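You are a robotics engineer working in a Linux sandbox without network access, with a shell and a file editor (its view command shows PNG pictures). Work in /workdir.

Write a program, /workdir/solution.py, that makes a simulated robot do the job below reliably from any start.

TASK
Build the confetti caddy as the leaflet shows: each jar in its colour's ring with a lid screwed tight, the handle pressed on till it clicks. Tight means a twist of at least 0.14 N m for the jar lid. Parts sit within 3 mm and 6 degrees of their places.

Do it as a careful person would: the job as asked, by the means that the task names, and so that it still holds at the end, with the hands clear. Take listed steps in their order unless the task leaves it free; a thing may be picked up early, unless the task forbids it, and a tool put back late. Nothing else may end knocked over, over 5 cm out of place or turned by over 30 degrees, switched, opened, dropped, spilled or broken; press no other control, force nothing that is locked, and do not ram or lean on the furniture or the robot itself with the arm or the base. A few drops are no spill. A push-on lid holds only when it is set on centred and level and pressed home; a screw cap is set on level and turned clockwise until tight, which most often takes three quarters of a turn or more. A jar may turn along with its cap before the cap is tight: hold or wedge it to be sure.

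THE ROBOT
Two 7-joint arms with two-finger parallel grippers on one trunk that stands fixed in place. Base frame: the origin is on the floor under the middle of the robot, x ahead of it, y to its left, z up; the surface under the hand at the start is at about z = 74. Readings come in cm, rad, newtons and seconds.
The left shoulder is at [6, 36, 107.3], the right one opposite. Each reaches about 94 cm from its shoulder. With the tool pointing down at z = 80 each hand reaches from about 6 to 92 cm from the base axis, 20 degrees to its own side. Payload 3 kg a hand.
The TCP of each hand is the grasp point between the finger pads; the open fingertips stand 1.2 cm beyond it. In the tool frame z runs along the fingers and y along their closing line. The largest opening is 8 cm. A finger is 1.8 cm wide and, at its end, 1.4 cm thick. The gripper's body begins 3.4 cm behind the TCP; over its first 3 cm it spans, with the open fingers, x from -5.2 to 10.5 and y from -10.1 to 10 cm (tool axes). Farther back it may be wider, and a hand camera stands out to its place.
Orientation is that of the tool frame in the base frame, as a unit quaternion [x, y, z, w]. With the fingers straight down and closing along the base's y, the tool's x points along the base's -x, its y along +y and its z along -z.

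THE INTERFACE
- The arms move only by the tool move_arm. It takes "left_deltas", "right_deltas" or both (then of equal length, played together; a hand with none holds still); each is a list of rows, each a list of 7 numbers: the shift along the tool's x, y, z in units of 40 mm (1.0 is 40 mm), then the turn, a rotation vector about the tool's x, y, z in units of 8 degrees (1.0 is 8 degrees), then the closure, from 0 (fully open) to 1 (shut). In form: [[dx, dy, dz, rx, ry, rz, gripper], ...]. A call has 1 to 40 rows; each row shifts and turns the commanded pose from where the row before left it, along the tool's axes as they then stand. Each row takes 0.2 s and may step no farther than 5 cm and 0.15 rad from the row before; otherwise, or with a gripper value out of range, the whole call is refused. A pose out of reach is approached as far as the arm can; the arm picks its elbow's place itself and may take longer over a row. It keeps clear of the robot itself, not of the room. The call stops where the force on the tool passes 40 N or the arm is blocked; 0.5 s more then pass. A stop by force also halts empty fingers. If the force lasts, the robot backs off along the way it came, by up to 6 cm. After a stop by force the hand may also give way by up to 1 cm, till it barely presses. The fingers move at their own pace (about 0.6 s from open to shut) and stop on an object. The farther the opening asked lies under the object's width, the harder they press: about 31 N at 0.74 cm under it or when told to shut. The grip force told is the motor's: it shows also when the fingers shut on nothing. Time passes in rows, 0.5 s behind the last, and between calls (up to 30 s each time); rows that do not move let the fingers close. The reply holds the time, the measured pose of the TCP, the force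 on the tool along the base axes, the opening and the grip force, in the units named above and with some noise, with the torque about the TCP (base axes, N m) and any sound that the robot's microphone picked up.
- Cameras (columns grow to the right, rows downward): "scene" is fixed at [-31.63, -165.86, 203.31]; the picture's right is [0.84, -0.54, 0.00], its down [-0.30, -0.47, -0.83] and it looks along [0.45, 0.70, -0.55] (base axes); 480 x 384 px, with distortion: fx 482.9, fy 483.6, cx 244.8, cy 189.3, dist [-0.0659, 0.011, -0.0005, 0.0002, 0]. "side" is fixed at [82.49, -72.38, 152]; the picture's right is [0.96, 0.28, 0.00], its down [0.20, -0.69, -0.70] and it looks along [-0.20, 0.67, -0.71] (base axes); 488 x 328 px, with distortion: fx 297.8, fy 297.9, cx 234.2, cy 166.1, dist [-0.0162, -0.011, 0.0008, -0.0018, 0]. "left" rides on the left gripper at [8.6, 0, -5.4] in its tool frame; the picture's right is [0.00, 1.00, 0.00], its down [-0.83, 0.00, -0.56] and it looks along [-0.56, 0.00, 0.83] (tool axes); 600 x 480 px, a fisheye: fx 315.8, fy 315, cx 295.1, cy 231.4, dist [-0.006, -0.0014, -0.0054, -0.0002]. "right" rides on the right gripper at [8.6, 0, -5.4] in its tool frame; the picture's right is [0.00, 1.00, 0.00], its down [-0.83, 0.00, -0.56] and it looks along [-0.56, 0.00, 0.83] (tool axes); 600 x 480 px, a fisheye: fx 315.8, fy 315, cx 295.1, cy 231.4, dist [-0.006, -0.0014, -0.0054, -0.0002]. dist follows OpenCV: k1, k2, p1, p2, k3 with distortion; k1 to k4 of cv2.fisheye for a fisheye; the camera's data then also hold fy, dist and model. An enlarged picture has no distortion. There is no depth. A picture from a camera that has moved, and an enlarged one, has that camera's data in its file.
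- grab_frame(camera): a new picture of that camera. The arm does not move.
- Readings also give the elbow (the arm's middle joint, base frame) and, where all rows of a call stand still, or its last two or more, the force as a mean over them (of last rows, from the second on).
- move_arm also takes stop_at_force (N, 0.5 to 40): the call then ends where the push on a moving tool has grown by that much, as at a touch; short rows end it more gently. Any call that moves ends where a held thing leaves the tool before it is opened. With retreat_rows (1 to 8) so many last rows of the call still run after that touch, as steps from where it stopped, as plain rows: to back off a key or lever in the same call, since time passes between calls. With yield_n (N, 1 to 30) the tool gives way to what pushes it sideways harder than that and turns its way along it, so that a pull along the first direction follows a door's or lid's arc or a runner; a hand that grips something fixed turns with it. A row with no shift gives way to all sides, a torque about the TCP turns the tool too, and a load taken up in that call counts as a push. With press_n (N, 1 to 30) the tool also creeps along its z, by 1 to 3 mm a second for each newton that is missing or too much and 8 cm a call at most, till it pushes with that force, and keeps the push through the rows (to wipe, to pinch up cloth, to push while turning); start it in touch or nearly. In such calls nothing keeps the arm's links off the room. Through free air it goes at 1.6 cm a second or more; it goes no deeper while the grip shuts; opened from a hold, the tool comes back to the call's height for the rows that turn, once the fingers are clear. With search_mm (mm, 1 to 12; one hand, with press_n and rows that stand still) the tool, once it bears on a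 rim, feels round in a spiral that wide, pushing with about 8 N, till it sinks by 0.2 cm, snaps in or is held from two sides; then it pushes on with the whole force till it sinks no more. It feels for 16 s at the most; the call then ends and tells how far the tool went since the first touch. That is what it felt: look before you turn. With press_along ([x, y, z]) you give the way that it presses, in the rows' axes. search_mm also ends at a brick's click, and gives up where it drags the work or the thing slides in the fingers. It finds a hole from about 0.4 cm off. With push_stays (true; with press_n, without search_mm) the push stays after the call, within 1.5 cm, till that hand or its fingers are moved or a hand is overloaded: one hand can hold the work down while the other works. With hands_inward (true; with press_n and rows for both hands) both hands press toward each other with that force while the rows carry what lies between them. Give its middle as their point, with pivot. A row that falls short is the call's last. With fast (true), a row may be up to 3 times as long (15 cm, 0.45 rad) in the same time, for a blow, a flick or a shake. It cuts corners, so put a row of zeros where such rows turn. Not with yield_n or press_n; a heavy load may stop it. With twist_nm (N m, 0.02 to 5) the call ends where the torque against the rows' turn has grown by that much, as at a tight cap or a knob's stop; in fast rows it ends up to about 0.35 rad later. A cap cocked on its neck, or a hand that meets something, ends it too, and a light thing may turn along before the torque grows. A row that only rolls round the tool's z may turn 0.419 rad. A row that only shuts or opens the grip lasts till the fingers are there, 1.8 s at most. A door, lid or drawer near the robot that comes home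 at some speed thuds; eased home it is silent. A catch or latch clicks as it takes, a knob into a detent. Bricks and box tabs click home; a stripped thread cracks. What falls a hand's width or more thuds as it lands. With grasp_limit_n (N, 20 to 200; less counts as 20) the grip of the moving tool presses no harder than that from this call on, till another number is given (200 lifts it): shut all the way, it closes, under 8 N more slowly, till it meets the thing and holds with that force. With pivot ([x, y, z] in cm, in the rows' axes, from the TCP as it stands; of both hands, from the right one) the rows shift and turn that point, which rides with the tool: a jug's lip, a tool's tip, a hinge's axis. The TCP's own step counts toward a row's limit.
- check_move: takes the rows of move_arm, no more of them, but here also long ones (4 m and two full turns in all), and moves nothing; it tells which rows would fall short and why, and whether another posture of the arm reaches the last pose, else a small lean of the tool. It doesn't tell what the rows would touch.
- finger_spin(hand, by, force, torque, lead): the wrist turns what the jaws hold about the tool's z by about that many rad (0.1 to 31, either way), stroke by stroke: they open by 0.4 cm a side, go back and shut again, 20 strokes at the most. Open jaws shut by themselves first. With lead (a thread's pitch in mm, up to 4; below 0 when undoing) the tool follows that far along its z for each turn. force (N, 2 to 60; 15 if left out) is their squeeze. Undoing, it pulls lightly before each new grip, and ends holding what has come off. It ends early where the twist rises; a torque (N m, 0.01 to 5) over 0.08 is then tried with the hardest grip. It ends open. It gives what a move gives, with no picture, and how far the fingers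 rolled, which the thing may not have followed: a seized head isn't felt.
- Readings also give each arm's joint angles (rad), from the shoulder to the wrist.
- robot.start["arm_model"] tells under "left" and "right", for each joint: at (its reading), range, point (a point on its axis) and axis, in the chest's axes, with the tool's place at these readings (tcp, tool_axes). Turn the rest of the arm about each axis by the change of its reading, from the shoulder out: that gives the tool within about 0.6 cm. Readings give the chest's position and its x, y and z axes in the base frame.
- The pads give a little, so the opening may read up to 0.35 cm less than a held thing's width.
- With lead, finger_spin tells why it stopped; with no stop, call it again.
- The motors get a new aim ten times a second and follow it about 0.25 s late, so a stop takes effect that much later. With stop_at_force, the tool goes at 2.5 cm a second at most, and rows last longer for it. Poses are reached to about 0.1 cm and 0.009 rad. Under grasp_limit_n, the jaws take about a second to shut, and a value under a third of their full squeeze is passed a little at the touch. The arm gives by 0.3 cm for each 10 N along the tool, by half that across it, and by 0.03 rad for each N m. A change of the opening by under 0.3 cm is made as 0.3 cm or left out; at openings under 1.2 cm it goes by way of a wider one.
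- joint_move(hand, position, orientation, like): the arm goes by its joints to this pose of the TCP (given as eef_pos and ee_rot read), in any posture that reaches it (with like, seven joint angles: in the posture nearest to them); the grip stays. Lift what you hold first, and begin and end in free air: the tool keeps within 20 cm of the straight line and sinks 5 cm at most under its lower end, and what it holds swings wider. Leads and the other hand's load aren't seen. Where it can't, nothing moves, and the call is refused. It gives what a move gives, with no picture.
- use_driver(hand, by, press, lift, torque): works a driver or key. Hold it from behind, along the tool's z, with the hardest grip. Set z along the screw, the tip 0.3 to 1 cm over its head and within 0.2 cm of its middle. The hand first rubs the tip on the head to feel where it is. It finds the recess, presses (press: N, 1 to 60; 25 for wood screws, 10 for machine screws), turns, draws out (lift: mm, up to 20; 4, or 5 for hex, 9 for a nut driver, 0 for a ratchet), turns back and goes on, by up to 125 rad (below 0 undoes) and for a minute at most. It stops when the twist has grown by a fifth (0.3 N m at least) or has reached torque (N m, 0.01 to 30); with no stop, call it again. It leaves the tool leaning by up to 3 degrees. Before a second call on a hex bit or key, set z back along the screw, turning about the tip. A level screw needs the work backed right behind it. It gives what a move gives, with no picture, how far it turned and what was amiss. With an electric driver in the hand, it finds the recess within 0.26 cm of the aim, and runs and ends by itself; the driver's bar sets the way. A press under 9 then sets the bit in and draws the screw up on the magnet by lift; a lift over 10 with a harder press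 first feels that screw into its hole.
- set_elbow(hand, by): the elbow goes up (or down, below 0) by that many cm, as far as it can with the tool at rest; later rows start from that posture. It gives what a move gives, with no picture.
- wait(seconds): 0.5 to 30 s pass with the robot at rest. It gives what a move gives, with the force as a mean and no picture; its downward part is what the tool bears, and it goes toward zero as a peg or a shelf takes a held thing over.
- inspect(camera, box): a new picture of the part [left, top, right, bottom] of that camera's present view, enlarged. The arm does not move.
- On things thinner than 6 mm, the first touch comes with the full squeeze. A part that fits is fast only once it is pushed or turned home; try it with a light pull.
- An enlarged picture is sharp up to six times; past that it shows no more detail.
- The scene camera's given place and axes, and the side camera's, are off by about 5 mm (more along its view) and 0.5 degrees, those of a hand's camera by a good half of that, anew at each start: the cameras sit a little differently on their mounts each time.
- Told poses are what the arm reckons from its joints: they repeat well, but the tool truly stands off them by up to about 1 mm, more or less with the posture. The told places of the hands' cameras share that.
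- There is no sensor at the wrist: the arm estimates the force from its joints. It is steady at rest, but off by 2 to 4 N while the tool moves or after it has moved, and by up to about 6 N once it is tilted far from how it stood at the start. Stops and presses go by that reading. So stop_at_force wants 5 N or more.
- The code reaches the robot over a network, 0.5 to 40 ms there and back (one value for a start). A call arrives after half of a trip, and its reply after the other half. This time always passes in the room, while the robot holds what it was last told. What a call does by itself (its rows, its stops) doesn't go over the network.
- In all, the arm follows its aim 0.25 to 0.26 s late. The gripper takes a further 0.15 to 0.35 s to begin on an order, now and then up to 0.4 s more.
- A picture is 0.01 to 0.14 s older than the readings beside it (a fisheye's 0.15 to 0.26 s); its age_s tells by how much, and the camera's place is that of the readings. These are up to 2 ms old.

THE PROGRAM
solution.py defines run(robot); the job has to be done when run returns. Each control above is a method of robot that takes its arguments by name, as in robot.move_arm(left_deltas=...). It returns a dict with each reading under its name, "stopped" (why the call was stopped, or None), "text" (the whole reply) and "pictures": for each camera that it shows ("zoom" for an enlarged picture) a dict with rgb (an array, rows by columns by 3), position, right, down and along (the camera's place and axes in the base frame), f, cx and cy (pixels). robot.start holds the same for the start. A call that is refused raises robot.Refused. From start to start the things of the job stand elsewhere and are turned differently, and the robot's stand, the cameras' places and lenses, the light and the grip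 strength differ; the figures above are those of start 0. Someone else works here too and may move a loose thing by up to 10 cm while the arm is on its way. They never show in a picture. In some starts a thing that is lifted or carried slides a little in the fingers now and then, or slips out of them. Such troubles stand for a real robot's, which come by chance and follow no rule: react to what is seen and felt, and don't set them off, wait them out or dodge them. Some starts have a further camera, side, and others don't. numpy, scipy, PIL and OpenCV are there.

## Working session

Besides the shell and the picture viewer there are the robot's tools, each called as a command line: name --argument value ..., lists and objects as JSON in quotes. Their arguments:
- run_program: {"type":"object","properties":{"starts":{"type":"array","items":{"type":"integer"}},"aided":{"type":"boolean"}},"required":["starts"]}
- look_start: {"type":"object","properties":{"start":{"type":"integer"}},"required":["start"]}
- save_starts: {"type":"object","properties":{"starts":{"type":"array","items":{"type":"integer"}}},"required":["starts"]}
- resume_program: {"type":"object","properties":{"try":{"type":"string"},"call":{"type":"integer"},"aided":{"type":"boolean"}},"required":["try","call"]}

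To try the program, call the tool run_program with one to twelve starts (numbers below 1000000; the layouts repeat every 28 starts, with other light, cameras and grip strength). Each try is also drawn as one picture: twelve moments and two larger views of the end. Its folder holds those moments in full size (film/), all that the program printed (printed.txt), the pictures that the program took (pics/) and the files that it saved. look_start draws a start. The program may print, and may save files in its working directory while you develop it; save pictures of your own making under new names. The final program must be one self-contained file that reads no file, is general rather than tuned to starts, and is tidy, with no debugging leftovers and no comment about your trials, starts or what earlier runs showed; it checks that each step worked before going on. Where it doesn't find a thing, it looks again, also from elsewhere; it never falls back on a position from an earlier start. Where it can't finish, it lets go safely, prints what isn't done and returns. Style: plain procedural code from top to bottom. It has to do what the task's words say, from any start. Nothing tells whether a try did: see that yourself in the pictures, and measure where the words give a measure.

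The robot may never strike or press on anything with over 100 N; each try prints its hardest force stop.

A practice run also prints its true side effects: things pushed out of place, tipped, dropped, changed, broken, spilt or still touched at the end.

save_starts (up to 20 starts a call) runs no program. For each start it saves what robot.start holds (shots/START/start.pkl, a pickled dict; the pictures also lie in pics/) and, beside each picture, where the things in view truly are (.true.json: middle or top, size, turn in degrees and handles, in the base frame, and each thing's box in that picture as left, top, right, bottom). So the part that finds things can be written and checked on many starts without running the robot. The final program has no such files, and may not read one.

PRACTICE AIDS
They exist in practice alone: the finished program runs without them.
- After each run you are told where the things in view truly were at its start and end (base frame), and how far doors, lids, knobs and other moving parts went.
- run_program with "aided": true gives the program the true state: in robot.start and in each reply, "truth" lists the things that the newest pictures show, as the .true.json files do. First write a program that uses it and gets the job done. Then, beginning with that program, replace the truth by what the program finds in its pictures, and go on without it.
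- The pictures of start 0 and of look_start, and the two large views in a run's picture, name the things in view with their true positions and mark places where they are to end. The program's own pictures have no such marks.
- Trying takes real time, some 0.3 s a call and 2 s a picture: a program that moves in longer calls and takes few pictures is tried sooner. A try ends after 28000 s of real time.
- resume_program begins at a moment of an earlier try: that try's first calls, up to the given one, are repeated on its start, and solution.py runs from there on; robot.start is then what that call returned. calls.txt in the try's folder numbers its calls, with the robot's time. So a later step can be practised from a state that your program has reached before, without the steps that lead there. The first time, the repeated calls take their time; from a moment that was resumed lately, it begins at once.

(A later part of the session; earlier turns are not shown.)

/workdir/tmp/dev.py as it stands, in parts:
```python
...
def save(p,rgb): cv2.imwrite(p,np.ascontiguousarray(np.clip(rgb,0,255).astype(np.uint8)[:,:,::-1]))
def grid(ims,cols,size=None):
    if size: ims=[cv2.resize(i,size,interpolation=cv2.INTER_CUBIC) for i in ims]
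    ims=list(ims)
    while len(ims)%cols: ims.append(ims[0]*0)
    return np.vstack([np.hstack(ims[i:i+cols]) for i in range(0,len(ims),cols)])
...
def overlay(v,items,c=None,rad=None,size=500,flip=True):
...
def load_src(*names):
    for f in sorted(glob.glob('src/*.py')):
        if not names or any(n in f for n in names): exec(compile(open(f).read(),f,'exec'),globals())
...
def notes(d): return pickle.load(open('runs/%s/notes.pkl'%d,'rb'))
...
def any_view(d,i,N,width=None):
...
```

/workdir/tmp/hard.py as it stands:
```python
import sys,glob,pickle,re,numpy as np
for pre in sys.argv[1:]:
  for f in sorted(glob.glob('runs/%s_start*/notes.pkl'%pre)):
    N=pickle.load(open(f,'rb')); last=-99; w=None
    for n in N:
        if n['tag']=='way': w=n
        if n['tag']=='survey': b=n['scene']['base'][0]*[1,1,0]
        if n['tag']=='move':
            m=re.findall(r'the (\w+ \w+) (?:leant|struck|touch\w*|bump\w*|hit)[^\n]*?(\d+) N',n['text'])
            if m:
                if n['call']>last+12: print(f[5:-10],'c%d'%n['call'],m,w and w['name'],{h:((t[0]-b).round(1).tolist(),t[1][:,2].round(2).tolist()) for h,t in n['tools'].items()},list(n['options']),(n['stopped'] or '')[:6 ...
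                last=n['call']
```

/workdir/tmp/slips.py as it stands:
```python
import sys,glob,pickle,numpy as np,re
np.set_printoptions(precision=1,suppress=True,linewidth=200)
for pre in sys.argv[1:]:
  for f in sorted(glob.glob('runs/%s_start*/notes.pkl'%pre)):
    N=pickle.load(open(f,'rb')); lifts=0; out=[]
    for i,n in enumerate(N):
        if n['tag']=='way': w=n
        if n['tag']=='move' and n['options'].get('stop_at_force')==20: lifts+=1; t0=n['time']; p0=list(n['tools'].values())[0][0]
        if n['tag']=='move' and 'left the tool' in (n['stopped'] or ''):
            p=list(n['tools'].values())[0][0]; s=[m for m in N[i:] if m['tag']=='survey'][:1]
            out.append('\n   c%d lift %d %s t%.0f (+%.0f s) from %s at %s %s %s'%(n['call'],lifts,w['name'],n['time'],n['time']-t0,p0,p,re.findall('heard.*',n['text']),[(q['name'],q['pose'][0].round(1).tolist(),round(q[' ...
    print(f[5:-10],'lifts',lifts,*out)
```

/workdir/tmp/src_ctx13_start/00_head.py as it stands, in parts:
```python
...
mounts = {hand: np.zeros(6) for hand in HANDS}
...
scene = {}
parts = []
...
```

run_program --starts '[81,82,83,59,68,84,67,58]'

```text
start 81: the program ran to its end; ended at 1573 s after 721 calls; force stops 0; side effects: none; picture: runs/038_start81/film.png
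truly, at the start (base frame, cm): wooden pillar middle [55.9, 38.8, 77.5], turned -90.0 degrees; wooden pillar middle [52.9, 27.2, 77.2], turned -89.0 degrees; wooden pillar middle [60.8, 30.6, 75.6], turned -91.0 degrees; wooden pillar middle [59.4, 22.2, 77.2], turned 116.0 degrees; well plate middle [69.4, 30.0, 77.4], turned -90.0 degrees; white confetti jar middle [72.2, -30.4, 79.2], turned -68.0 degrees; gold confetti jar middle [58.8, -21.9, 79.2], turned -30.0 degrees; silver confetti jar middle [72.4, -38.6, 79.2], turned -51.0 degrees; pink confetti jar middle [65.9, -40.9, 79.2], turned 11.0 degrees; blue confetti jar middle [74.6, -19.5, 79.2], turned 158.0 degrees; green confetti jar middle [64.4, -28.7, 79.2], turned 0.0 degrees; confetti scoop middle [48.6, 32.5, 80.0], turned -90.0 degrees; picker pen middle [48.6, 38.5, 80.4], turned -90.0 degrees; jar lid middle [42.8, -40.4, 75.2], turned -146.0 degrees; jar lid middle [48.6, -28.7, 75.5], turned 90.0 degrees; jar lid middle [48.6, -36.9, 75.5], turned 90.0 degrees
truly, at the end (base frame, cm): wooden pillar middle [59.6, -10.3, 78.1], turned 79.0 degrees; wooden pillar middle [68.4, 10.3, 78.1], turned -85.0 degrees; wooden pillar middle [59.4, 11.1, 78.1], turned -123.0 degrees; wooden pillar middle [68.6, -9.3, 78.1], turned 42.0 degrees; well plate middle [64.0, 0.5, 81.0], turned -89.0 degrees; white confetti jar middle [60.5, 6.6, 81.0], turned -101.0 degrees; gold confetti jar middle [60.7, 0.4, 81.0], turned -81.0 degrees; silver confetti jar middle [60.7, -5.8, 81.0], turned -45.0 degrees; pink confetti jar middle [67.3, 6.7, 81.0], turned 171.0 degrees; blue confetti jar middle [67.4, 0.5, 81.0], turned 86.0 degrees; green confetti jar middle [67.6, -5.6, 81.0], turned -31.0 degrees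; confetti scoop middle [64.0, 11.1, 80.8], turned 151.0 degrees; picker pen middle [64.1, -10.1, 81.2], turned -179.0 degrees; jar lid middle [60.7, -5.8, 85.2], turned 41.0 degrees; jar lid middle [67.6, -5.6, 85.2], turned -48.0 degrees; jar lid middle [60.5, 6.6, 85.2], turned -77.0 degrees
The caddy is built.
sim 1573 real 2524 calls 721

start 82: the program ran to its end; ended at 1593 s after 766 calls; force stops 0; side effects: none; picture: runs/038_start82/film.png
truly, at the start (base frame, cm): wooden pillar middle [60.9, 48.8, 77.5], turned -90.0 degrees; wooden pillar middle [65.2, 40.6, 77.2], turned -37.0 degrees; wooden pillar middle [56.2, 38.3, 75.6], turned 89.0 degrees; wooden pillar middle [48.0, 16.9, 76.4], turned -31.0 degrees; well plate middle [74.4, 40.0, 77.4], turned -90.0 degrees; white confetti jar middle [77.6, -18.7, 79.2], turned 0.0 degrees; gold confetti jar middle [52.9, -14.6, 79.2], turned -37.0 degrees; silver confetti jar middle [77.6, -26.9, 79.2], turned 0.0 degrees; pink confetti jar middle [68.0, -29.9, 79.2], turned 45.0 degrees; blue confetti jar middle [79.7, -4.7, 79.2], turned -18.0 degrees; green confetti jar middle [68.7, -16.5, 79.2], turned -4.0 degrees; confetti scoop middle [53.6, 42.5, 80.0], turned -90.0 degrees; picker pen middle [53.6, 48.5, 80.4], turned -90.0 degrees; jar lid middle [46.9, -10.1, 74.7], turned 175.0 degrees; jar lid middle [61.3, -14.5, 75.5], turned 30.0 degrees; jar lid middle [54.7, -23.3, 75.5], turned 174.0 degrees
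truly, at the end (base frame, cm): wooden pillar middle [64.5, -0.1, 78.1], turned 44.0 degrees; wooden pillar middle [73.2, 20.6, 78.1], turned -49.0 degrees; wooden pillar middle [64.2, 21.3, 78.1], turned 169.0 degrees; wooden pillar middle [73.5, 1.0, 78.1], turned -46.0 degrees; well plate middle [68.8, 10.7, 81.0], turned -89.0 degrees; white confetti jar middle [65.5, 16.8, 81.0], turned 162.0 degrees; gold confetti jar middle [65.5, 10.7, 81.0], turned 56.0 degrees; silver confetti jar middle [65.5, 4.3, 81.0], turned -89.0 degrees; pink confetti jar middle [72.2, 16.9, 81.0], turned 168.0 degrees; blue confetti jar middle [72.2, 10.7, 81.0], turned 152.0 degrees; green confetti jar middle [72.3, 4.5, 81.0], turned 8.0 degrees; confetti scoop middle [68.8, 21.3, 80.8], turned 151.0 degrees; picker pen middle [68.9, 0.1, 81.2], turned -179.0 degrees; jar lid middle [65.5, 16.8, 85.2], turned 22.0 degrees; jar lid middle [72.2, 10.7, 85.2], turned -130.0 degrees; jar lid middle [65.5, 10.7, 85.2], turned 25.0 degrees
Looking again: the pillar is not where it was
The caddy is built.
sim 1593 real 2654 calls 766

start 83: the program ran to its end; ended at 1635 s after 770 calls; force stops 0; side effects: none; picture: runs/038_start83/film.png
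truly, at the start (base frame, cm): wooden pillar middle [65.9, 43.8, 77.5], turned -90.0 degrees; wooden pillar middle [70.8, 35.0, 77.2], turned 180.0 degrees; wooden pillar middle [60.8, 34.5, 75.6], turned -90.0 degrees; wooden pillar middle [52.8, 16.3, 76.4], turned -78.0 degrees; well plate middle [79.4, 35.0, 77.4], turned -90.0 degrees; white confetti jar middle [84.8, -17.8, 79.2], turned -99.0 degrees; gold confetti jar middle [66.1, -14.9, 79.2], turned -101.0 degrees; silver confetti jar middle [59.2, -17.9, 79.2], turned 60.0 degrees; pink confetti jar middle [75.2, -35.2, 79.2], turned -10.0 degrees; blue confetti jar middle [52.0, -29.4, 78.4], turned -144.0 degrees; green confetti jar middle [72.1, -28.8, 79.2], turned -36.0 degrees; confetti scoop middle [58.6, 37.5, 80.0], turned -90.0 degrees; picker pen middle [58.6, 43.5, 80.4], turned -90.0 degrees; jar lid middle [54.3, -11.6, 75.5], turned 147.0 degrees; jar lid middle [58.6, -23.7, 75.5], turned 90.0 degrees; jar lid middle [58.6, -31.9, 75.5], turned 90.0 degrees
truly, at the end (base frame, cm): wooden pillar middle [69.4, -5.2, 78.1], turned 57.0 degrees; wooden pillar middle [78.3, 15.4, 78.1], turned 169.0 degrees; wooden pillar middle [69.3, 16.2, 78.1], turned 98.0 degrees; wooden pillar middle [78.4, -4.2, 78.1], turned 11.0 degrees; well plate middle [73.8, 5.5, 81.0], turned -90.0 degrees; white confetti jar middle [70.4, 11.8, 81.0], turned 36.0 degrees; gold confetti jar middle [70.5, 5.5, 81.0], turned 157.0 degrees; silver confetti jar middle [70.4, -0.8, 81.0], turned -26.0 degrees; pink confetti jar middle [77.2, 11.8, 81.0], turned 107.0 degrees; blue confetti jar middle [77.2, 5.5, 81.0], turned -47.0 degrees; green confetti jar middle [77.3, -0.6, 81.0], turned 47.0 degrees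; confetti scoop middle [73.9, 16.1, 80.8], turned 150.0 degrees; picker pen middle [73.9, -5.0, 81.2], turned -166.0 degrees; jar lid middle [77.2, 11.8, 85.2], turned -26.0 degrees; jar lid middle [70.5, 5.5, 85.2], turned -177.0 degrees; jar lid middle [70.4, -0.8, 85.2], turned -82.0 degrees
Looking again: the pillar is not where it was
The caddy is built.
sim 1635 real 2578 calls 770

start 59: the program ran to its end; ended at 1614 s after 697 calls; force stops 0; side effects: none; picture: runs/038_start59/film.png
truly, at the start (base frame, cm): wooden pillar middle [52.3, 40.0, 77.2], turned -171.0 degrees; wooden pillar middle [59.4, 38.7, 77.2], turned -18.0 degrees; wooden pillar middle [55.9, 38.4, 77.5], turned -90.0 degrees; wooden pillar middle [46.7, 26.8, 77.2], turned 70.0 degrees; well plate middle [69.4, 40.0, 77.4], turned -90.0 degrees; white confetti jar middle [72.6, -18.7, 79.2], turned 0.0 degrees; gold confetti jar middle [69.3, -5.7, 79.2], turned -170.0 degrees; silver confetti jar middle [72.6, -26.9, 79.2], turned 0.0 degrees; pink confetti jar middle [63.4, -21.2, 79.2], turned 151.0 degrees; blue confetti jar middle [81.6, -4.9, 77.9], turned 70.0 degrees; green confetti jar middle [57.1, -31.3, 79.2], turned 156.0 degrees; confetti scoop middle [48.6, 42.5, 80.0], turned -90.0 degrees; picker pen middle [48.6, 48.5, 80.4], turned -90.0 degrees; jar lid middle [44.5, -7.7, 75.5], turned 56.0 degrees; jar lid middle [48.6, -18.7, 75.5], turned 90.0 degrees; jar lid middle [49.2, -25.0, 75.5], turned -167.0 degrees
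truly, at the end (base frame, cm): wooden pillar middle [59.4, 21.3, 78.1], turned 174.0 degrees; wooden pillar middle [68.4, 20.4, 78.1], turned -34.0 degrees; wooden pillar middle [59.2, -0.1, 78.1], turned -103.0 degrees; wooden pillar middle [68.2, 0.8, 78.1], turned -162.0 degrees; well plate middle [63.7, 10.6, 81.0], turned -91.0 degrees; white confetti jar middle [60.5, 16.9, 81.0], turned 141.0 degrees; gold confetti jar middle [60.4, 10.6, 81.0], turned -104.0 degrees; silver confetti jar middle [60.3, 4.4, 81.0], turned -148.0 degrees; pink confetti jar middle [67.2, 16.8, 81.0], turned -34.0 degrees; blue confetti jar middle [67.2, 10.6, 81.0], turned 152.0 degrees; green confetti jar middle [67.1, 4.4, 81.0], turned -36.0 degrees; confetti scoop middle [63.9, 21.2, 80.8], turned -30.0 degrees; picker pen middle [63.7, 0.0, 81.2], turned 179.0 degrees; jar lid middle [67.1, 4.4, 85.2], turned -62.0 degrees; jar lid middle [60.5, 16.9, 85.2], turned -12.0 degrees; jar lid middle [60.3, 4.4, 85.2], turned 74.0 degrees
The caddy is built.
sim 1614 real 2796 calls 697

start 68: the program ran to its end; ended at 2053 s after 970 calls; force stops 0; side effects: none; picture: runs/038_start68/film.png
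truly, at the start (base frame, cm): wooden pillar middle [60.9, 33.8, 77.5], turned -90.0 degrees; wooden pillar middle [60.9, 28.6, 77.5], turned -90.0 degrees; wooden pillar middle [58.5, 22.3, 77.2], turned 108.0 degrees; wooden pillar middle [84.8, -6.4, 74.8], turned -82.0 degrees; well plate middle [74.4, 25.0, 77.4], turned -90.0 degrees; white confetti jar middle [79.3, -33.1, 79.2], turned -141.0 degrees; gold confetti jar middle [54.6, -20.0, 79.2], turned 103.0 degrees; silver confetti jar middle [77.6, -41.9, 79.2], turned 0.0 degrees; pink confetti jar middle [68.4, -41.9, 79.2], turned -143.0 degrees; blue confetti jar middle [77.3, -21.4, 79.2], turned -1.0 degrees; green confetti jar middle [69.3, -31.8, 79.2], turned -142.0 degrees; confetti scoop middle [53.6, 27.5, 80.0], turned -90.0 degrees; picker pen middle [53.6, 33.5, 80.4], turned -90.0 degrees; jar lid middle [47.8, -36.7, 75.2], turned 134.0 degrees; jar lid middle [62.0, -34.8, 75.5], turned 88.0 degrees; jar lid middle [54.3, -40.0, 75.5], turned 24.0 degrees
truly, at the end (base frame, cm): wooden pillar middle [64.5, -15.3, 78.1], turned -60.0 degrees; wooden pillar middle [73.2, 5.3, 78.1], turned -13.0 degrees; wooden pillar middle [73.5, -14.3, 78.1], turned 17.0 degrees; wooden pillar middle [64.2, 6.1, 78.1], turned 22.0 degrees; well plate middle [68.9, -4.5, 81.0], turned -89.0 degrees; white confetti jar middle [65.4, 1.7, 81.0], turned -144.0 degrees; gold confetti jar middle [65.4, -4.5, 81.0], turned 81.0 degrees; silver confetti jar middle [65.5, -10.6, 81.0], turned -49.0 degrees; pink confetti jar middle [72.2, 1.7, 81.0], turned -135.0 degrees; blue confetti jar middle [72.2, -4.5, 81.0], turned -109.0 degrees; green confetti jar middle [72.3, -10.7, 81.0], turned 105.0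 degrees; confetti scoop middle [68.8, 6.1, 80.8], turned 151.0 degrees; picker pen middle [69.0, -15.1, 81.2], turned -26.0 degrees; jar lid middle [65.4, -4.5, 85.2], turned 7.0 degrees; jar lid middle [72.2, -4.5, 85.2], turned -145.0 degrees; jar lid middle [65.4, 1.7, 85.2], turned -60.0 degrees
Looking again: the left arm did not get to its aim: stopped in row 7 (left hand): the held thing left the tool; the commanded pose is now the 
Looking again: the left arm did not get to its aim: stopped in row 17 (left hand): the held thing left the tool; the commanded pose is now the
Looking again: the pen did not come along
Looking again: the pen did not go home
The caddy is built.
sim 2053 real 3390 calls 970

start 84: the program ran to its end; ended at 1980 s after 927 calls; force stops 0; side effects: none; picture: runs/038_start84/film.png
truly, at the start (base frame, cm): wooden pillar middle [65.9, 38.8, 77.5], turned -90.0 degrees; wooden pillar middle [65.9, 33.6, 77.5], turned -90.0 degrees; wooden pillar middle [70.0, 27.2, 77.2], turned -11.0 degrees; wooden pillar middle [55.7, 28.5, 77.2], turned -165.0 degrees; well plate middle [79.4, 30.0, 77.4], turned -90.0 degrees; white confetti jar middle [85.3, -27.4, 79.2], turned 1.0 degrees; gold confetti jar middle [64.4, -23.0, 79.2], turned 134.0 degrees; silver confetti jar middle [81.9, -34.4, 79.2], turned 155.0 degrees; pink confetti jar middle [74.0, -40.2, 79.2], turned 82.0 degrees; blue confetti jar middle [73.7, -22.8, 79.2], turned -34.0 degrees; green confetti jar middle [74.0, -31.9, 79.2], turned -22.0 degrees; confetti scoop middle [58.6, 32.5, 80.0], turned -90.0 degrees; picker pen middle [58.6, 38.5, 80.4], turned -90.0 degrees; jar lid middle [52.0, -22.9, 74.7], turned -107.0 degrees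; jar lid middle [60.4, -29.8, 75.5], turned -172.0 degrees; jar lid middle [58.6, -36.9, 75.5], turned 90.0 degrees
truly, at the end (base frame, cm): wooden pillar middle [69.4, 11.3, 78.1], turned 48.0 degrees; wooden pillar middle [78.4, 10.4, 78.1], turned 79.0 degrees; wooden pillar middle [78.5, -9.2, 78.1], turned 124.0 degrees; wooden pillar middle [69.5, -10.1, 78.1], turned -11.0 degrees; well plate middle [73.9, 0.7, 81.0], turned -90.0 degrees; white confetti jar middle [70.6, 6.8, 81.0], turned 139.0 degrees; gold confetti jar middle [70.5, 0.7, 81.0], turned 55.0 degrees; silver confetti jar middle [70.5, -5.6, 81.0], turned 161.0 degrees; pink confetti jar middle [77.3, 6.8, 81.0], turned -92.0 degrees; blue confetti jar middle [77.3, 0.6, 81.0], turned 52.0 degrees; green confetti jar middle [77.3, -5.6, 81.0], turned 76.0 degrees; confetti scoop middle [73.9, 11.2, 80.8], turned 154.0 degrees; picker pen middle [73.9, -10.0, 81.2], turned -60.0 degrees; jar lid middle [70.6, 6.8, 85.2], turned 106.0 degrees; jar lid middle [77.3, -5.6, 85.2], turned 68.0 degrees; jar lid middle [70.5, 0.7, 85.2], turned -134.0 degrees
Looking again: a lid beside the plate has moved
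Looking again: the green jar did not come along
Looking again: the lid did not go home
Looking again: the scoop did not come along
The caddy is built.
sim 1980 real 3414 calls 927

start 67: the program ran to its end; ended at 1680 s after 814 calls; force stops 0; side effects: none; picture: runs/038_start67/film.png
truly, at the start (base frame, cm): wooden pillar middle [55.9, 33.8, 77.5], turned -90.0 degrees; wooden pillar middle [59.1, 25.4, 77.2], turned -119.0 degrees; wooden pillar middle [52.1, 25.8, 76.2], turned -97.0 degrees; wooden pillar middle [48.1, -6.6, 77.2], turned 81.0 degrees; well plate middle [69.4, 25.0, 77.4], turned -90.0 degrees; white confetti jar middle [74.3, -34.3, 79.2], turned -33.0 degrees; gold confetti jar middle [62.7, -25.2, 79.2], turned 157.0 degrees; silver confetti jar middle [41.8, -36.3, 78.4], turned -114.0 degrees; pink confetti jar middle [63.0, -46.4, 79.2], turned 112.0 degrees; blue confetti jar middle [70.6, -20.9, 79.2], turned -114.0 degrees; green confetti jar middle [66.5, -34.8, 79.2], turned -131.0 degrees; confetti scoop middle [48.6, 27.5, 80.0], turned -90.0 degrees; picker pen middle [48.6, 33.5, 80.4], turned -90.0 degrees; jar lid middle [50.9, -25.5, 75.5], turned -15.0 degrees; jar lid middle [48.6, -33.7, 75.5], turned 90.0 degrees; jar lid middle [50.7, -41.2, 75.5], turned -59.0 degrees
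truly, at the end (base frame, cm): wooden pillar middle [59.4, -15.1, 78.1], turned 0.0 degrees; wooden pillar middle [68.5, 5.3, 78.1], turned -129.0 degrees; wooden pillar middle [59.5, 6.3, 78.1], turned 116.0 degrees; wooden pillar middle [68.4, -14.2, 78.1], turned 143.0 degrees; well plate middle [64.0, -4.4, 81.0], turned -90.0 degrees; white confetti jar middle [60.6, 1.9, 81.0], turned -41.0 degrees; gold confetti jar middle [60.7, -4.3, 81.0], turned 147.0 degrees; silver confetti jar middle [60.5, -10.6, 81.0], turned -155.0 degrees; pink confetti jar middle [67.4, 1.8, 81.0], turned -128.0 degrees; blue confetti jar middle [67.3, -4.4, 81.0], turned -70.0 degrees; green confetti jar middle [67.3, -10.7, 81.0], turned -47.0 degrees; confetti scoop middle [64.0, 6.2, 80.8], turned 150.0 degrees; picker pen middle [63.9, -15.0, 81.2], turned 180.0 degrees; jar lid middle [67.4, 1.8, 85.2], turned -179.0 degrees; jar lid middle [67.3, -10.7, 85.2], turned -13.0 degrees; jar lid middle [60.6, 1.9, 85.2], turned 159.0 degrees
Looking again: the lid is not where it was
Looking again: the right arm did not get to its aim: stopped in row 13 (right hand): the held thing left the tool; the commanded pose is now th
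Looking again: the lid did not come along
The caddy is built.
sim 1680 real 2644 calls 814

start 58: the program ran to its end; ended at 1717 s after 826 calls; force stops 0; side effects: none; picture: runs/038_start58/film.png
truly, at the start (base frame, cm): wooden pillar middle [70.9, 38.8, 77.5], turned -90.0 degrees; wooden pillar middle [70.9, 33.6, 77.5], turned -90.0 degrees; wooden pillar middle [66.1, 26.4, 75.6], turned -80.0 degrees; wooden pillar middle [64.5, 16.0, 77.2], turned 31.0 degrees; well plate middle [84.4, 30.0, 77.4], turned -90.0 degrees; white confetti jar middle [56.8, -21.9, 78.4], turned -70.0 degrees; gold confetti jar middle [66.8, -14.2, 79.2], turned 172.0 degrees; silver confetti jar middle [86.8, -25.8, 79.2], turned 100.0 degrees; pink confetti jar middle [82.1, -39.0, 79.2], turned 81.0 degrees; blue confetti jar middle [81.4, -18.2, 79.2], turned -55.0 degrees; green confetti jar middle [78.5, -25.4, 79.2], turned 178.0 degrees; confetti scoop middle [63.6, 32.5, 80.0], turned -90.0 degrees; picker pen middle [63.6, 38.5, 80.4], turned -90.0 degrees; jar lid middle [58.0, -38.2, 75.2], turned -48.0 degrees; jar lid middle [63.6, -28.7, 75.5], turned 90.0 degrees; jar lid middle [63.6, -36.9, 75.5], turned 90.0 degrees
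truly, at the end (base frame, cm): wooden pillar middle [74.3, -10.3, 78.1], turned 15.0 degrees; wooden pillar middle [83.2, 10.3, 78.1], turned 59.0 degrees; wooden pillar middle [74.2, 11.1, 78.1], turned -134.0 degrees; wooden pillar middle [83.3, -9.3, 78.1], turned 77.0 degrees; well plate middle [78.7, 0.4, 81.0], turned -90.0 degrees; white confetti jar middle [75.2, 6.7, 81.0], turned -93.0 degrees; gold confetti jar middle [75.4, 0.3, 81.0], turned -159.0 degrees; silver confetti jar middle [75.4, -5.8, 81.0], turned -164.0 degrees; pink confetti jar middle [82.1, 6.7, 81.0], turned 138.0 degrees; blue confetti jar middle [82.2, 0.5, 81.0], turned -29.0 degrees; green confetti jar middle [82.1, -5.8, 81.0], turned -130.0 degrees; confetti scoop middle [78.7, 11.0, 80.8], turned 151.0 degrees; picker pen middle [78.8, -10.2, 81.2], turned -59.0 degrees; jar lid middle [75.4, -5.8, 85.2], turned -84.0 degrees; jar lid middle [75.2, 6.7, 85.2], turned -143.0 degrees; jar lid middle [75.4, 0.3, 85.2], turned -76.0 degrees
Looking again: the fingers missed the lid
The caddy is built.
sim 1717 real 2729 calls 826
```

```bash
cd /workdir && export OMP_NUM_THREADS=1 && python tmp/sum.py 038 2>&1 | cut -c1-330 | head -60; python tmp/slips.py 038 2>&1 | cut -c1-250 | head -30; python tmp/hard.py 038 2>&1 | cut -c1-250 | head -30
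```

```text
038_start58 done 21 searches 3 time 1716 The caddy is built. 
    c372 after 12: the fingers missed the lid
038_start59 done 21 searches 3 time 1613 The caddy is built.
038_start67 done 21 searches 3 time 1679 The caddy is built. 
    c397 after 13: the lid is not where it was 
    c436 heard: thud 
    c436 after 13: the right arm did not get to its aim: stopped in row 13 (right hand): the held thing left the tool; the comman 
    c575 after 15: the lid did not come along
038_start68 done 21 searches 23 time 2053 The caddy is built. 
    c81 after 1: the left arm did not get to its aim: stopped in row 7 (left hand): the held thing left the tool; the commanded 
    c691 heard: thud 
    c691 after 18: the left arm did not get to its aim: stopped in row 17 (left hand): the held thing left the tool; the commande 
    c746 after 18: the pen did not come along 
    c822 after 18: the pen did not go home
038_start81 done 21 searches 4 time 1573 The caddy is built.
038_start82 done 21 searches 3 time 1593 The caddy is built. 
    c134 after 3: the pillar is not where it was
038_start83 done 21 searches 1 time 1635 The caddy is built. 
    c129 after 3: the pillar is not where it was
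038_start84 done 21 searches 11 time 1979 The caddy is built. 
    c167 after 4: a lid beside the plate has moved 
    c281 after 7: the green jar did not come along 
    c464 after 12: the lid did not go home 
    c781 after 17: the scoop did not come along
038_start58 lifts 30
038_start59 lifts 28
038_start67 lifts 30 
   c436 lift 17 lid t844 (+4 s) from [ 53.3 -35.2  82.2] at [ 55.8 -30.9  90.2] ['heard: thud'] [('lid', [50.7, -41.2, 75.5], np.float64(1.0)), ('lid', [55.4, -30.6, 75.5], np.float64(1.0)), ('lid', [56.5, -43.3, 75.5], np.float64(1.0)), ('lid', [71.
   c575 lift 22 lid t1158 (+0 s) from [ 71.5 -40.9  79.2] at [ 71.5 -40.9  79.2] [] [('lid', [56.5, -43.3, 75.5], np.float64(1.0)), ('lid', [71.5, -40.8, 75.5], np.float64(1.0))]
038_start68 lifts 34 
   c81 lift 2 pillar t155 (+3 s) from [61.  28.5 84.6] at [62.7 25.2 84.6] [] [('pillar', [60.8, 33.8, 77.5], np.float64(1.0)), ('pillar', [84.6, -6.4, 74.8], np.float64(0.01)), ('pillar', [62.0, 26.7, 77.5], np.float64(1.0))] 
   c691 lift 27 pen t1526 (+6 s) from [53.5 33.3 89.6] at [55.8 -0.1 93.6] ['heard: thud'] [('pen', [57.8, 2.4, 75.4], np.float64(0.0))] 
   c746 lift 29 pen t1622 (+0 s) from [55.3 17.  81.2] at [55.3 17.  81.2] [] [('pen', [53.9, 18.8, 75.5], np.float64(-0.02))]
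038_start81 lifts 29
038_start82 lifts 29
038_start83 lifts 29
038_start84 lifts 30 
   c281 lift 8 green jar t538 (+0 s) from [ 74.  -31.8  89.4] at [ 74.  -31.8  89.4] [] [('green jar', [74.0, -31.8, 79.2], np.float64(1.0))] 
   c781 lift 26 scoop t1720 (+0 s) from [58.5 32.6 87.2] at [58.5 32.6 87.2] [] [('scoop', [58.5, 32.5, 80.0], np.float64(1.0))]
```

View /workdir/runs/038_start68/film.png

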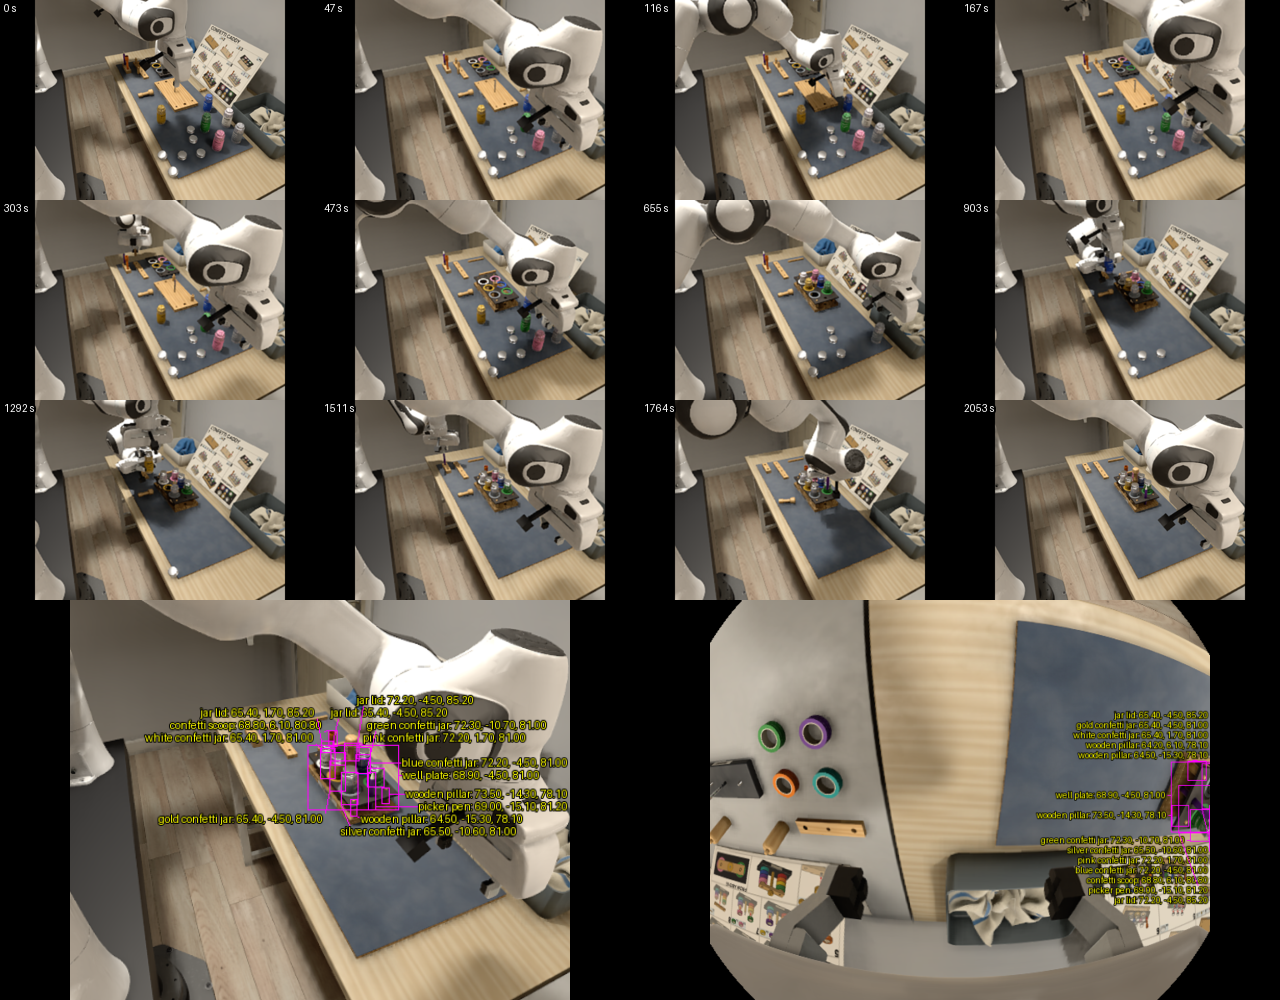

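```bash
cd /workdir && export OMP_NUM_THREADS=1 && cat tmp/notes.py | head -40; python tmp/notes.py 038_start68 690 970 way touch search trouble hold mark seated 2>&1 | cut -c1-220 | head -70
```

```text
import sys,pickle,numpy as np
from scipy.spatial.transform import Rotation
np.set_printoptions(precision=2,suppress=True,linewidth=200)
d=sys.argv[1]; lo,hi=(int(sys.argv[2]),int(sys.argv[3])) if len(sys.argv)>3 else (0,10**9); tags=sys.argv[4].split(',') if len(sys.argv)>4 else None
N=pickle.load(open('runs/%s/notes.pkl'%d,'rb'))
ang=lambda a,b: np.degrees(np.arccos(np.clip(a[:,2]@b[:,2],-1,1)))
desc=lambda R:'%d/%d'%(np.degrees(np.arccos(min(1,-R[2,2]))),np.degrees(np.arctan2(-R[1,0],-R[0,0])))
def tru(n,p):
    T=[np.array(c) for _,c,*_ in n.get('truth') or [] if c is not None]
    if not T: return ''
    c=min(T,key=lambda c:np.linalg.norm(c-p)); return ' err%s'%(p-c) if np.linalg.norm(p-c)<1.5 else ''
for n in N:
    t=n['tag']
    if not lo<=n['call']<=hi or (tags and t not in tags) or (not tags and t=='move' and not n['stopped']): continue
    if t=='move': s='%s %s %s'%({h:(n['tools'][h][0]-n['ends'][h][0]).round(2).tolist() for h in n['ends']},{k:v for k,v in n['options'].items() if k!='press_along'},(n['stopped'] or '')[:90])
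    elif t=='survey': s=str(n['scene']['base'][0])+' '+' '.join(p['name'][:6]+('*' if p['seat'] else '') for p in n['parts'])
    elif t=='way': w=n['way']; s='%s %s cost %.1f %s>%s to %s arc %d h%.1f'%(n['name'],w['hand'],w['cost'],desc(w['take']),desc(w['give']),w['stop'].get('name'),len(w['arc']),-w['grasp'][0]@w['grasp'][1][:,2])
    elif t in('refit','hold','mark','helper','caddy'): s='%s d%s %.1f° q%.2f seen%.2f pic%d%s'%(n['kind'],n['pose'][0]-n['before'][0],ang(n['pose'][1],n['before'][1]),n['quality'],n.get('seen',1),n['picture'],tru(n,n['pose'][0]))+(' %s'%np.array(n['all']) if 'all' in n else '')
    elif t=='neighbour': s='%s q%.2f'%(n['kind'],n['quality'])
    elif t in('touch','search'): s='%s left %.2f'%(n['name'],n['left'])
    elif t=='seated': s='%s d%s %.1f°%s'%(n['name'],n['pose'][0]-n['seat'][0],ang(n['pose'][1],n['seat'][1]),tru(n,n['seat'][0]))
    else: s=' '.join('%s=%s'%(k,np.round(v,2) if isinstance(v,float) else str(v)[:300]) for k,v in n.items() if k not in('tag','time','call','picture','truth'))
    print(n['call'],'%ds'%n['time'],t,s)
717 1550s way pen right cost 21.7 0/-49>0/-44 to None arc 1 h-3.6
736 1609s way pen right cost 6.6 37/-44>52/75 to pen arc 6 h3.2
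772 1647s way pen right cost 7.4 38/-47>52/75 to pen arc 6 h3.2
859 1805s way pen right cost 7.4 37/-47>52/75 to pen arc 6 h3.2
882 1869s way handle left cost 12.1 11/-22>11/-45 to None arc 1 h2.7
901 1921s way handle right cost 7.7 48/-46>37/59 to None arc 3 h2.9
921 1966s way handle left cost 0.0 0/0>0/-1 to handle arc 21 h3.0
```

```bash
cd /workdir && export OMP_NUM_THREADS=1 && python tmp/notes.py 038_start84 440 520 way touch search trouble hold mark seated refit 2>&1 | cut -c1-220 | head -40; echo; python tmp/notes.py 038_start58 360 420 way touch search trouble hold mark seated refit 2>&1 | cut -c1-220 | head -30
```

```text
499 1001s way lid left cost 2.4 7/0>7/-30 to blue lid arc 12 h0.7

361 697s way lid right cost 3.9 22/-45>22/30 to blue lid arc 6 h0.9
398 739s way lid right cost 3.9 22/-30>22/30 to blue lid arc 6 h0.9
```

```bash
cd /workdir && export OMP_NUM_THREADS=1 && python tmp/notes.py 038_start68 772 882 way,touch,search,trouble,hold,mark,seated,caddy 2>&1 | cut -c1-220 | head -70
```

```text
772 1647s caddy plate d[-0.04 -0.    0.04] 0.0° q0.96 seen0.28 pic273
772 1647s way pen right cost 7.4 38/-47>52/75 to pen arc 6 h3.2
784 1683s hold pen d[-0.07  0.02 -0.04] 0.2° q0.92 seen0.83 pic277 [0.86 0.92 0.93]
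787 1695s hold pen d[0. 0. 0.] 0.0° q0.90 seen0.77 pic278 [0.9  0.89 0.87 0.9  0.91 0.9 ]
788 1695s caddy plate d[ 0.58 -0.4   0.05] 0.0° q0.32 seen0.20 pic279
788 1695s mark tool hole d[0.16 0.2  0.  ] 0.0° q0.83 seen1.00 pic279
790 1700s touch pen left 4.51
792 1704s search pen left 4.50
794 1707s search pen left 4.52
796 1711s search pen left 4.50
798 1714s search pen left 4.50
800 1718s search pen left 4.50
802 1721s search pen left 4.50
804 1725s search pen left 4.53
806 1728s search pen left 4.48
808 1732s search pen left 4.50
810 1735s search pen left 4.51
812 1739s search pen left 4.44
814 1743s search pen left 4.51
816 1746s search pen left 4.52
818 1750s search pen left 4.50
820 1753s search pen left 4.50
822 1757s search pen left 4.45
822 1757s trouble text=the pen did not go home
826 1760s hold pen d[0. 0. 0.] 0.0° q0.82 seen0.79 pic280 [0.82 0.88 0.87 0.87 0.89]
831 1774s hold pen d[0. 0. 0.] 0.0° q0.90 seen0.85 pic281 [0.9  0.93 0.94 0.94 0.92 0.93]
833 1781s touch None left 0.06
859 1805s caddy plate d[-0.6   0.39 -0.02] 0.0° q0.91 seen0.31 pic294
859 1805s way pen right cost 7.4 37/-47>52/75 to pen arc 6 h3.2
871 1842s hold pen d[0. 0. 0.] 0.0° q0.94 seen0.84 pic298 [0.94 0.94 0.96 0.94 0.94 0.91]
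874 1854s hold pen d[0. 0. 0.] 0.0° q0.74 seen0.77 pic299 [0.74 0.86 0.87 0.87 0.86]
875 1854s caddy plate d[ 0.42 -0.26  0.02] 0.0° q0.36 seen0.20 pic300
875 1854s mark tool hole d[ 0.06  0.07 -0.  ] 0.0° q0.86 seen1.00 pic300
877 1863s touch pen left 0.89
879 1866s search pen left -0.09
882 1869s seated pen d[ 0.08  0.32 -0.11] 0.0°
882 1869s way handle left cost 12.1 11/-22>11/-45 to None arc 1 h2.7
```

```bash
cd /workdir && export OMP_NUM_THREADS=1 && python tmp/notes.py 038_start84 425 520 way,touch,search,trouble,hold,mark,seated,refit,caddy 2>&1 | cut -c1-220 | head -40; echo; python tmp/notes.py 038_start58 360 410 way,touch,search,trouble,hold,mark,seated,refit 2>&1 | cut -c1-220 | grep -v 'refit jar' | head -30
```

```text
427 832s hold closed jar d[-0.06  0.02  0.09] 0.2° q0.68 seen0.91 pic182 [0.65 0.68 0.68 0.61 0.66 0.61]
429 836s hold closed jar d[0. 0. 0.] 0.0° q0.59 seen0.89 pic183 [0.59 0.63 0.62 0.59 0.6  0.57]
430 836s caddy plate d[-0.11  0.04 -0.02] 0.0° q0.97 seen0.44 pic184
430 836s mark ring d[-0.05  0.06  0.  ] 0.0° q0.99 seen0.62 pic184
432 846s touch pink jar left 0.01
435 848s refit closed jar d[ 0.02 -0.    0.03] 0.4° q0.76 seen1.00 pic185
435 848s seated pink jar d[-0.03 -0.05  0.04] 0.0°
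435 848s way lid right cost 2.5 7/-30>7/30 to blue lid arc 11 h0.7
440 859s refit lid d[-0.03  0.04  0.02] 0.0° q0.90 seen1.00 pic187
442 861s refit lid d[-0.   -0.   -0.01] 0.0° q0.91 seen1.00 pic188
447 869s hold lid d[-0.01  0.08  0.04] 3.2° q0.52 seen0.71 pic189 [0.4  0.45 0.52 0.56 0.62 0.53]
449 876s hold lid d[-0.    0.08  0.02] 1.6° q0.64 seen0.72 pic190 [0.53 0.57 0.63 0.67 0.64 0.69]
450 876s caddy plate d[ 0.17 -0.06  0.04] 0.0° q0.94 seen0.41 pic191
450 876s mark jar d[ 0.04 -0.01 -0.  ] 0.0° q0.69 seen1.00 pic191
452 880s touch blue lid left 0.77
455 900s search blue lid left 0.77
458 921s search blue lid left 0.74
461 941s search blue lid left 0.75
464 962s search blue lid left 0.71
464 962s trouble text=the lid did not go home
468 965s hold lid d[0.02 0.02 0.07] 0.3° q0.55 seen0.74 pic192 [0.43 0.55 0.54 0.56 0.6  0.57]
471 971s hold lid d[0. 0. 0.] 0.0° q0.80 seen0.68 pic193 [0.8  0.87 0.8  0.76 0.85 0.82]
473 975s touch None left 0.12
476 977s refit lid d[ 0.57 -0.7  -0.12] 0.6° q0.55 seen1.00 pic194
499 1001s caddy plate d[-0.05  0.13 -0.02] 0.0° q1.05 seen0.36 pic206
499 1001s refit closed jar d[-0.05 -0.04 -0.  ] 0.0° q0.46 seen0.82 pic206
499 1001s refit jar d[0.09 0.11 0.01] 0.0° q0.58 seen0.71 pic206
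499 1001s refit jar d[-0.04 -0.06  0.01] 0.0° q0.57 seen0.80 pic206
499 1001s refit jar d[-0.06  0.   -0.01] 0.0° q0.68 seen0.59 pic206
499 1001s refit jar d[-0.06  0.04 -0.  ] 0.0° q0.65 seen1.00 pic206
499 1001s refit jar d[-0.04  0.01 -0.01] 0.0° q0.72 seen0.18 pic206
499 1001s way lid left cost 2.4 7/0>7/-30 to blue lid arc 12 h0.7
504 1032s refit lid d[-0.09  0.04  0.02] 0.0° q0.93 seen1.00 pic208
506 1034s refit lid d[-0.    0.01 -0.01] 0.0° q0.91 seen1.00 pic209
511 1042s hold lid d[-0.11  0.03  0.08] 2.1° q0.84 seen0.65 pic210 [0.74 0.71 0.76 0.85 0.86 0.84]
513 1047s hold lid d[0. 0. 0.] 0.0° q0.65 seen0.64 pic211 [0.65 0.66 0.66 0.64 0.62 0.54]
514 1047s caddy plate d[ 0.05 -0.05 -0.03] 0.0° q0.83 seen0.33 pic212
514 1047s mark jar d[ 0.04  0.13 -0.  ] 0.0° q0.65 seen1.00 pic212
516 1051s touch blue lid left 0.85
519 1071s search blue lid left 0.79

361 697s refit closed jar d[ 0.06 -0.03 -0.01] 0.2° q0.70 seen1.00 pic132
361 697s seated pink jar d[0.07 0.06 0.1 ] 0.0°
361 697s way lid right cost 3.9 22/-45>22/30 to blue lid arc 6 h0.9
366 708s refit lid d[-0.13  0.11  0.02] 0.0° q0.91 seen1.00 pic134
368 710s refit lid d[ 0.01 -0.01  0.01] 0.0° q0.54 seen1.00 pic135
372 716s trouble text=the fingers missed the lid
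398 739s refit closed jar d[0.02 0.14 0.04] 0.0° q0.45 seen0.83 pic147
398 739s way lid right cost 3.9 22/-30>22/30 to blue lid arc 6 h0.9
403 770s refit lid d[-0.19 -0.01  0.  ] 0.0° q0.92 seen1.00 pic149
405 772s refit lid d[0.02 0.01 0.  ] 0.0° q0.83 seen1.00 pic150
410 780s hold lid d[-0.01 -0.07 -0.02] 3.2° q0.63 seen0.75 pic151 [0.46 0.57 0.58 0.65 0.63 0.61]
```

```bash
cd /workdir && export OMP_NUM_THREADS=1 && cat > tmp/t2.py <<'E'
exec(open('tmp/dev.py').read()); load_src('00','10','20','30','40','50','60','70')
d='038_start68'; N=notes(d)
S=[n for n in N if n['tag']=='survey' and n['call']<=772][-1]; scene.update(S['scene']); mounts.update(S['mounts']); parts[:]=S['parts']
print(mounts)
for n in N:
    if 772<=n['call']<=882 and n['tag'] in('caddy','mark','seated','hold'): print(n['call'],n['tag'],n['pose'][0],'yaw %.1f'%np.degrees(np.arctan2(n['pose'][1][1,0],n['pose'][1][0,0])), n.get('tool',[''])[0])
ims=[]
for c,m in (788,278),(875,299):
    cad=[n for n in N if n['tag']=='caddy' and n['call']==c][0]; mk=[n for n in N if n['tag']=='mark' and n['call']==c][0]; h=[n for n in N if n['tag']=='hold' and n['picture']==m][0]
    w=any_view(d,cad['picture'],N); z=any_view(d,m,N)
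    ims+=[overlay(w,[('plate',cad['before'])],cad['pose'][0],16,450),overlay(w,[('plate',cad['pose'])],cad['pose'][0],16,450),overlay(z,[('tool hole',mk['pose']),('pen',h['pose'])],size=450)]
save('tmp/m.png',grid(ims,3))
E
python tmp/t2.py; python tmp/notes.py 038_start84 514 560 way,touch,search,trouble,stroke,spin 2>&1 | cut -c1-220 | head -20
```

```text
{'left': array([-0.174, -0.119,  0.088, -0.003,  0.001,  0.001]), 'right': array([-0.126, -0.265, -0.302, -0.003,  0.004, -0.006])}
772 caddy [68.744 -4.484 80.191] yaw 0.6 
784 hold [53.927 18.739 81.335] yaw 43.2 [56.13 16.41 82.6 ]
787 hold [ 68.85  -15.011  88.253] yaw 120.0 [ 68.52 -16.23  91.46]
788 caddy [69.326 -4.888 80.24 ] yaw -3.0 
788 mark [ 68.934 -15.276  80.24 ] yaw -3.0 
826 hold [ 69.426 -14.872  90.688] yaw 120.8 [ 69.08 -16.1   93.89]
831 hold [53.948 18.739 79.974] yaw 43.1 [56.14 16.4  81.24]
859 caddy [68.725 -4.494 80.221] yaw 0.8 
871 hold [54.039 18.872 81.4  ] yaw 42.4 [56.19 16.52 82.55]
874 hold [ 68.926 -15.018  88.368] yaw 121.0 [ 68.65 -16.12  91.56]
875 caddy [69.145 -4.756 80.245] yaw -1.2 
875 mark [ 68.979 -15.287  80.244] yaw -1.2 
882 seated [ 68.996 -15.036  81.137] yaw 120.8 
516 1051s touch blue lid left 0.85
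519 1071s search blue lid left 0.79
521 1075s search blue lid left 0.13
522 1080s stroke stroke=2.88 drop=0.12
527 1089s stroke stroke=1.52 drop=0.08
540 1135s spin text=], [0.0, 1.0, 0.0], [0.0, 0.0, 1.0]]
fingers rolled: 2.339
strokes: 3
stopped: the twist at the wrist rose to the torque asked for stopped=the twist at the wrist rose to the torque asked for
557 1171s touch blue jar left -0.04
560 1174s way lid right cost 1.0 0/0>0/29 to green lid arc 20 h0.8
```

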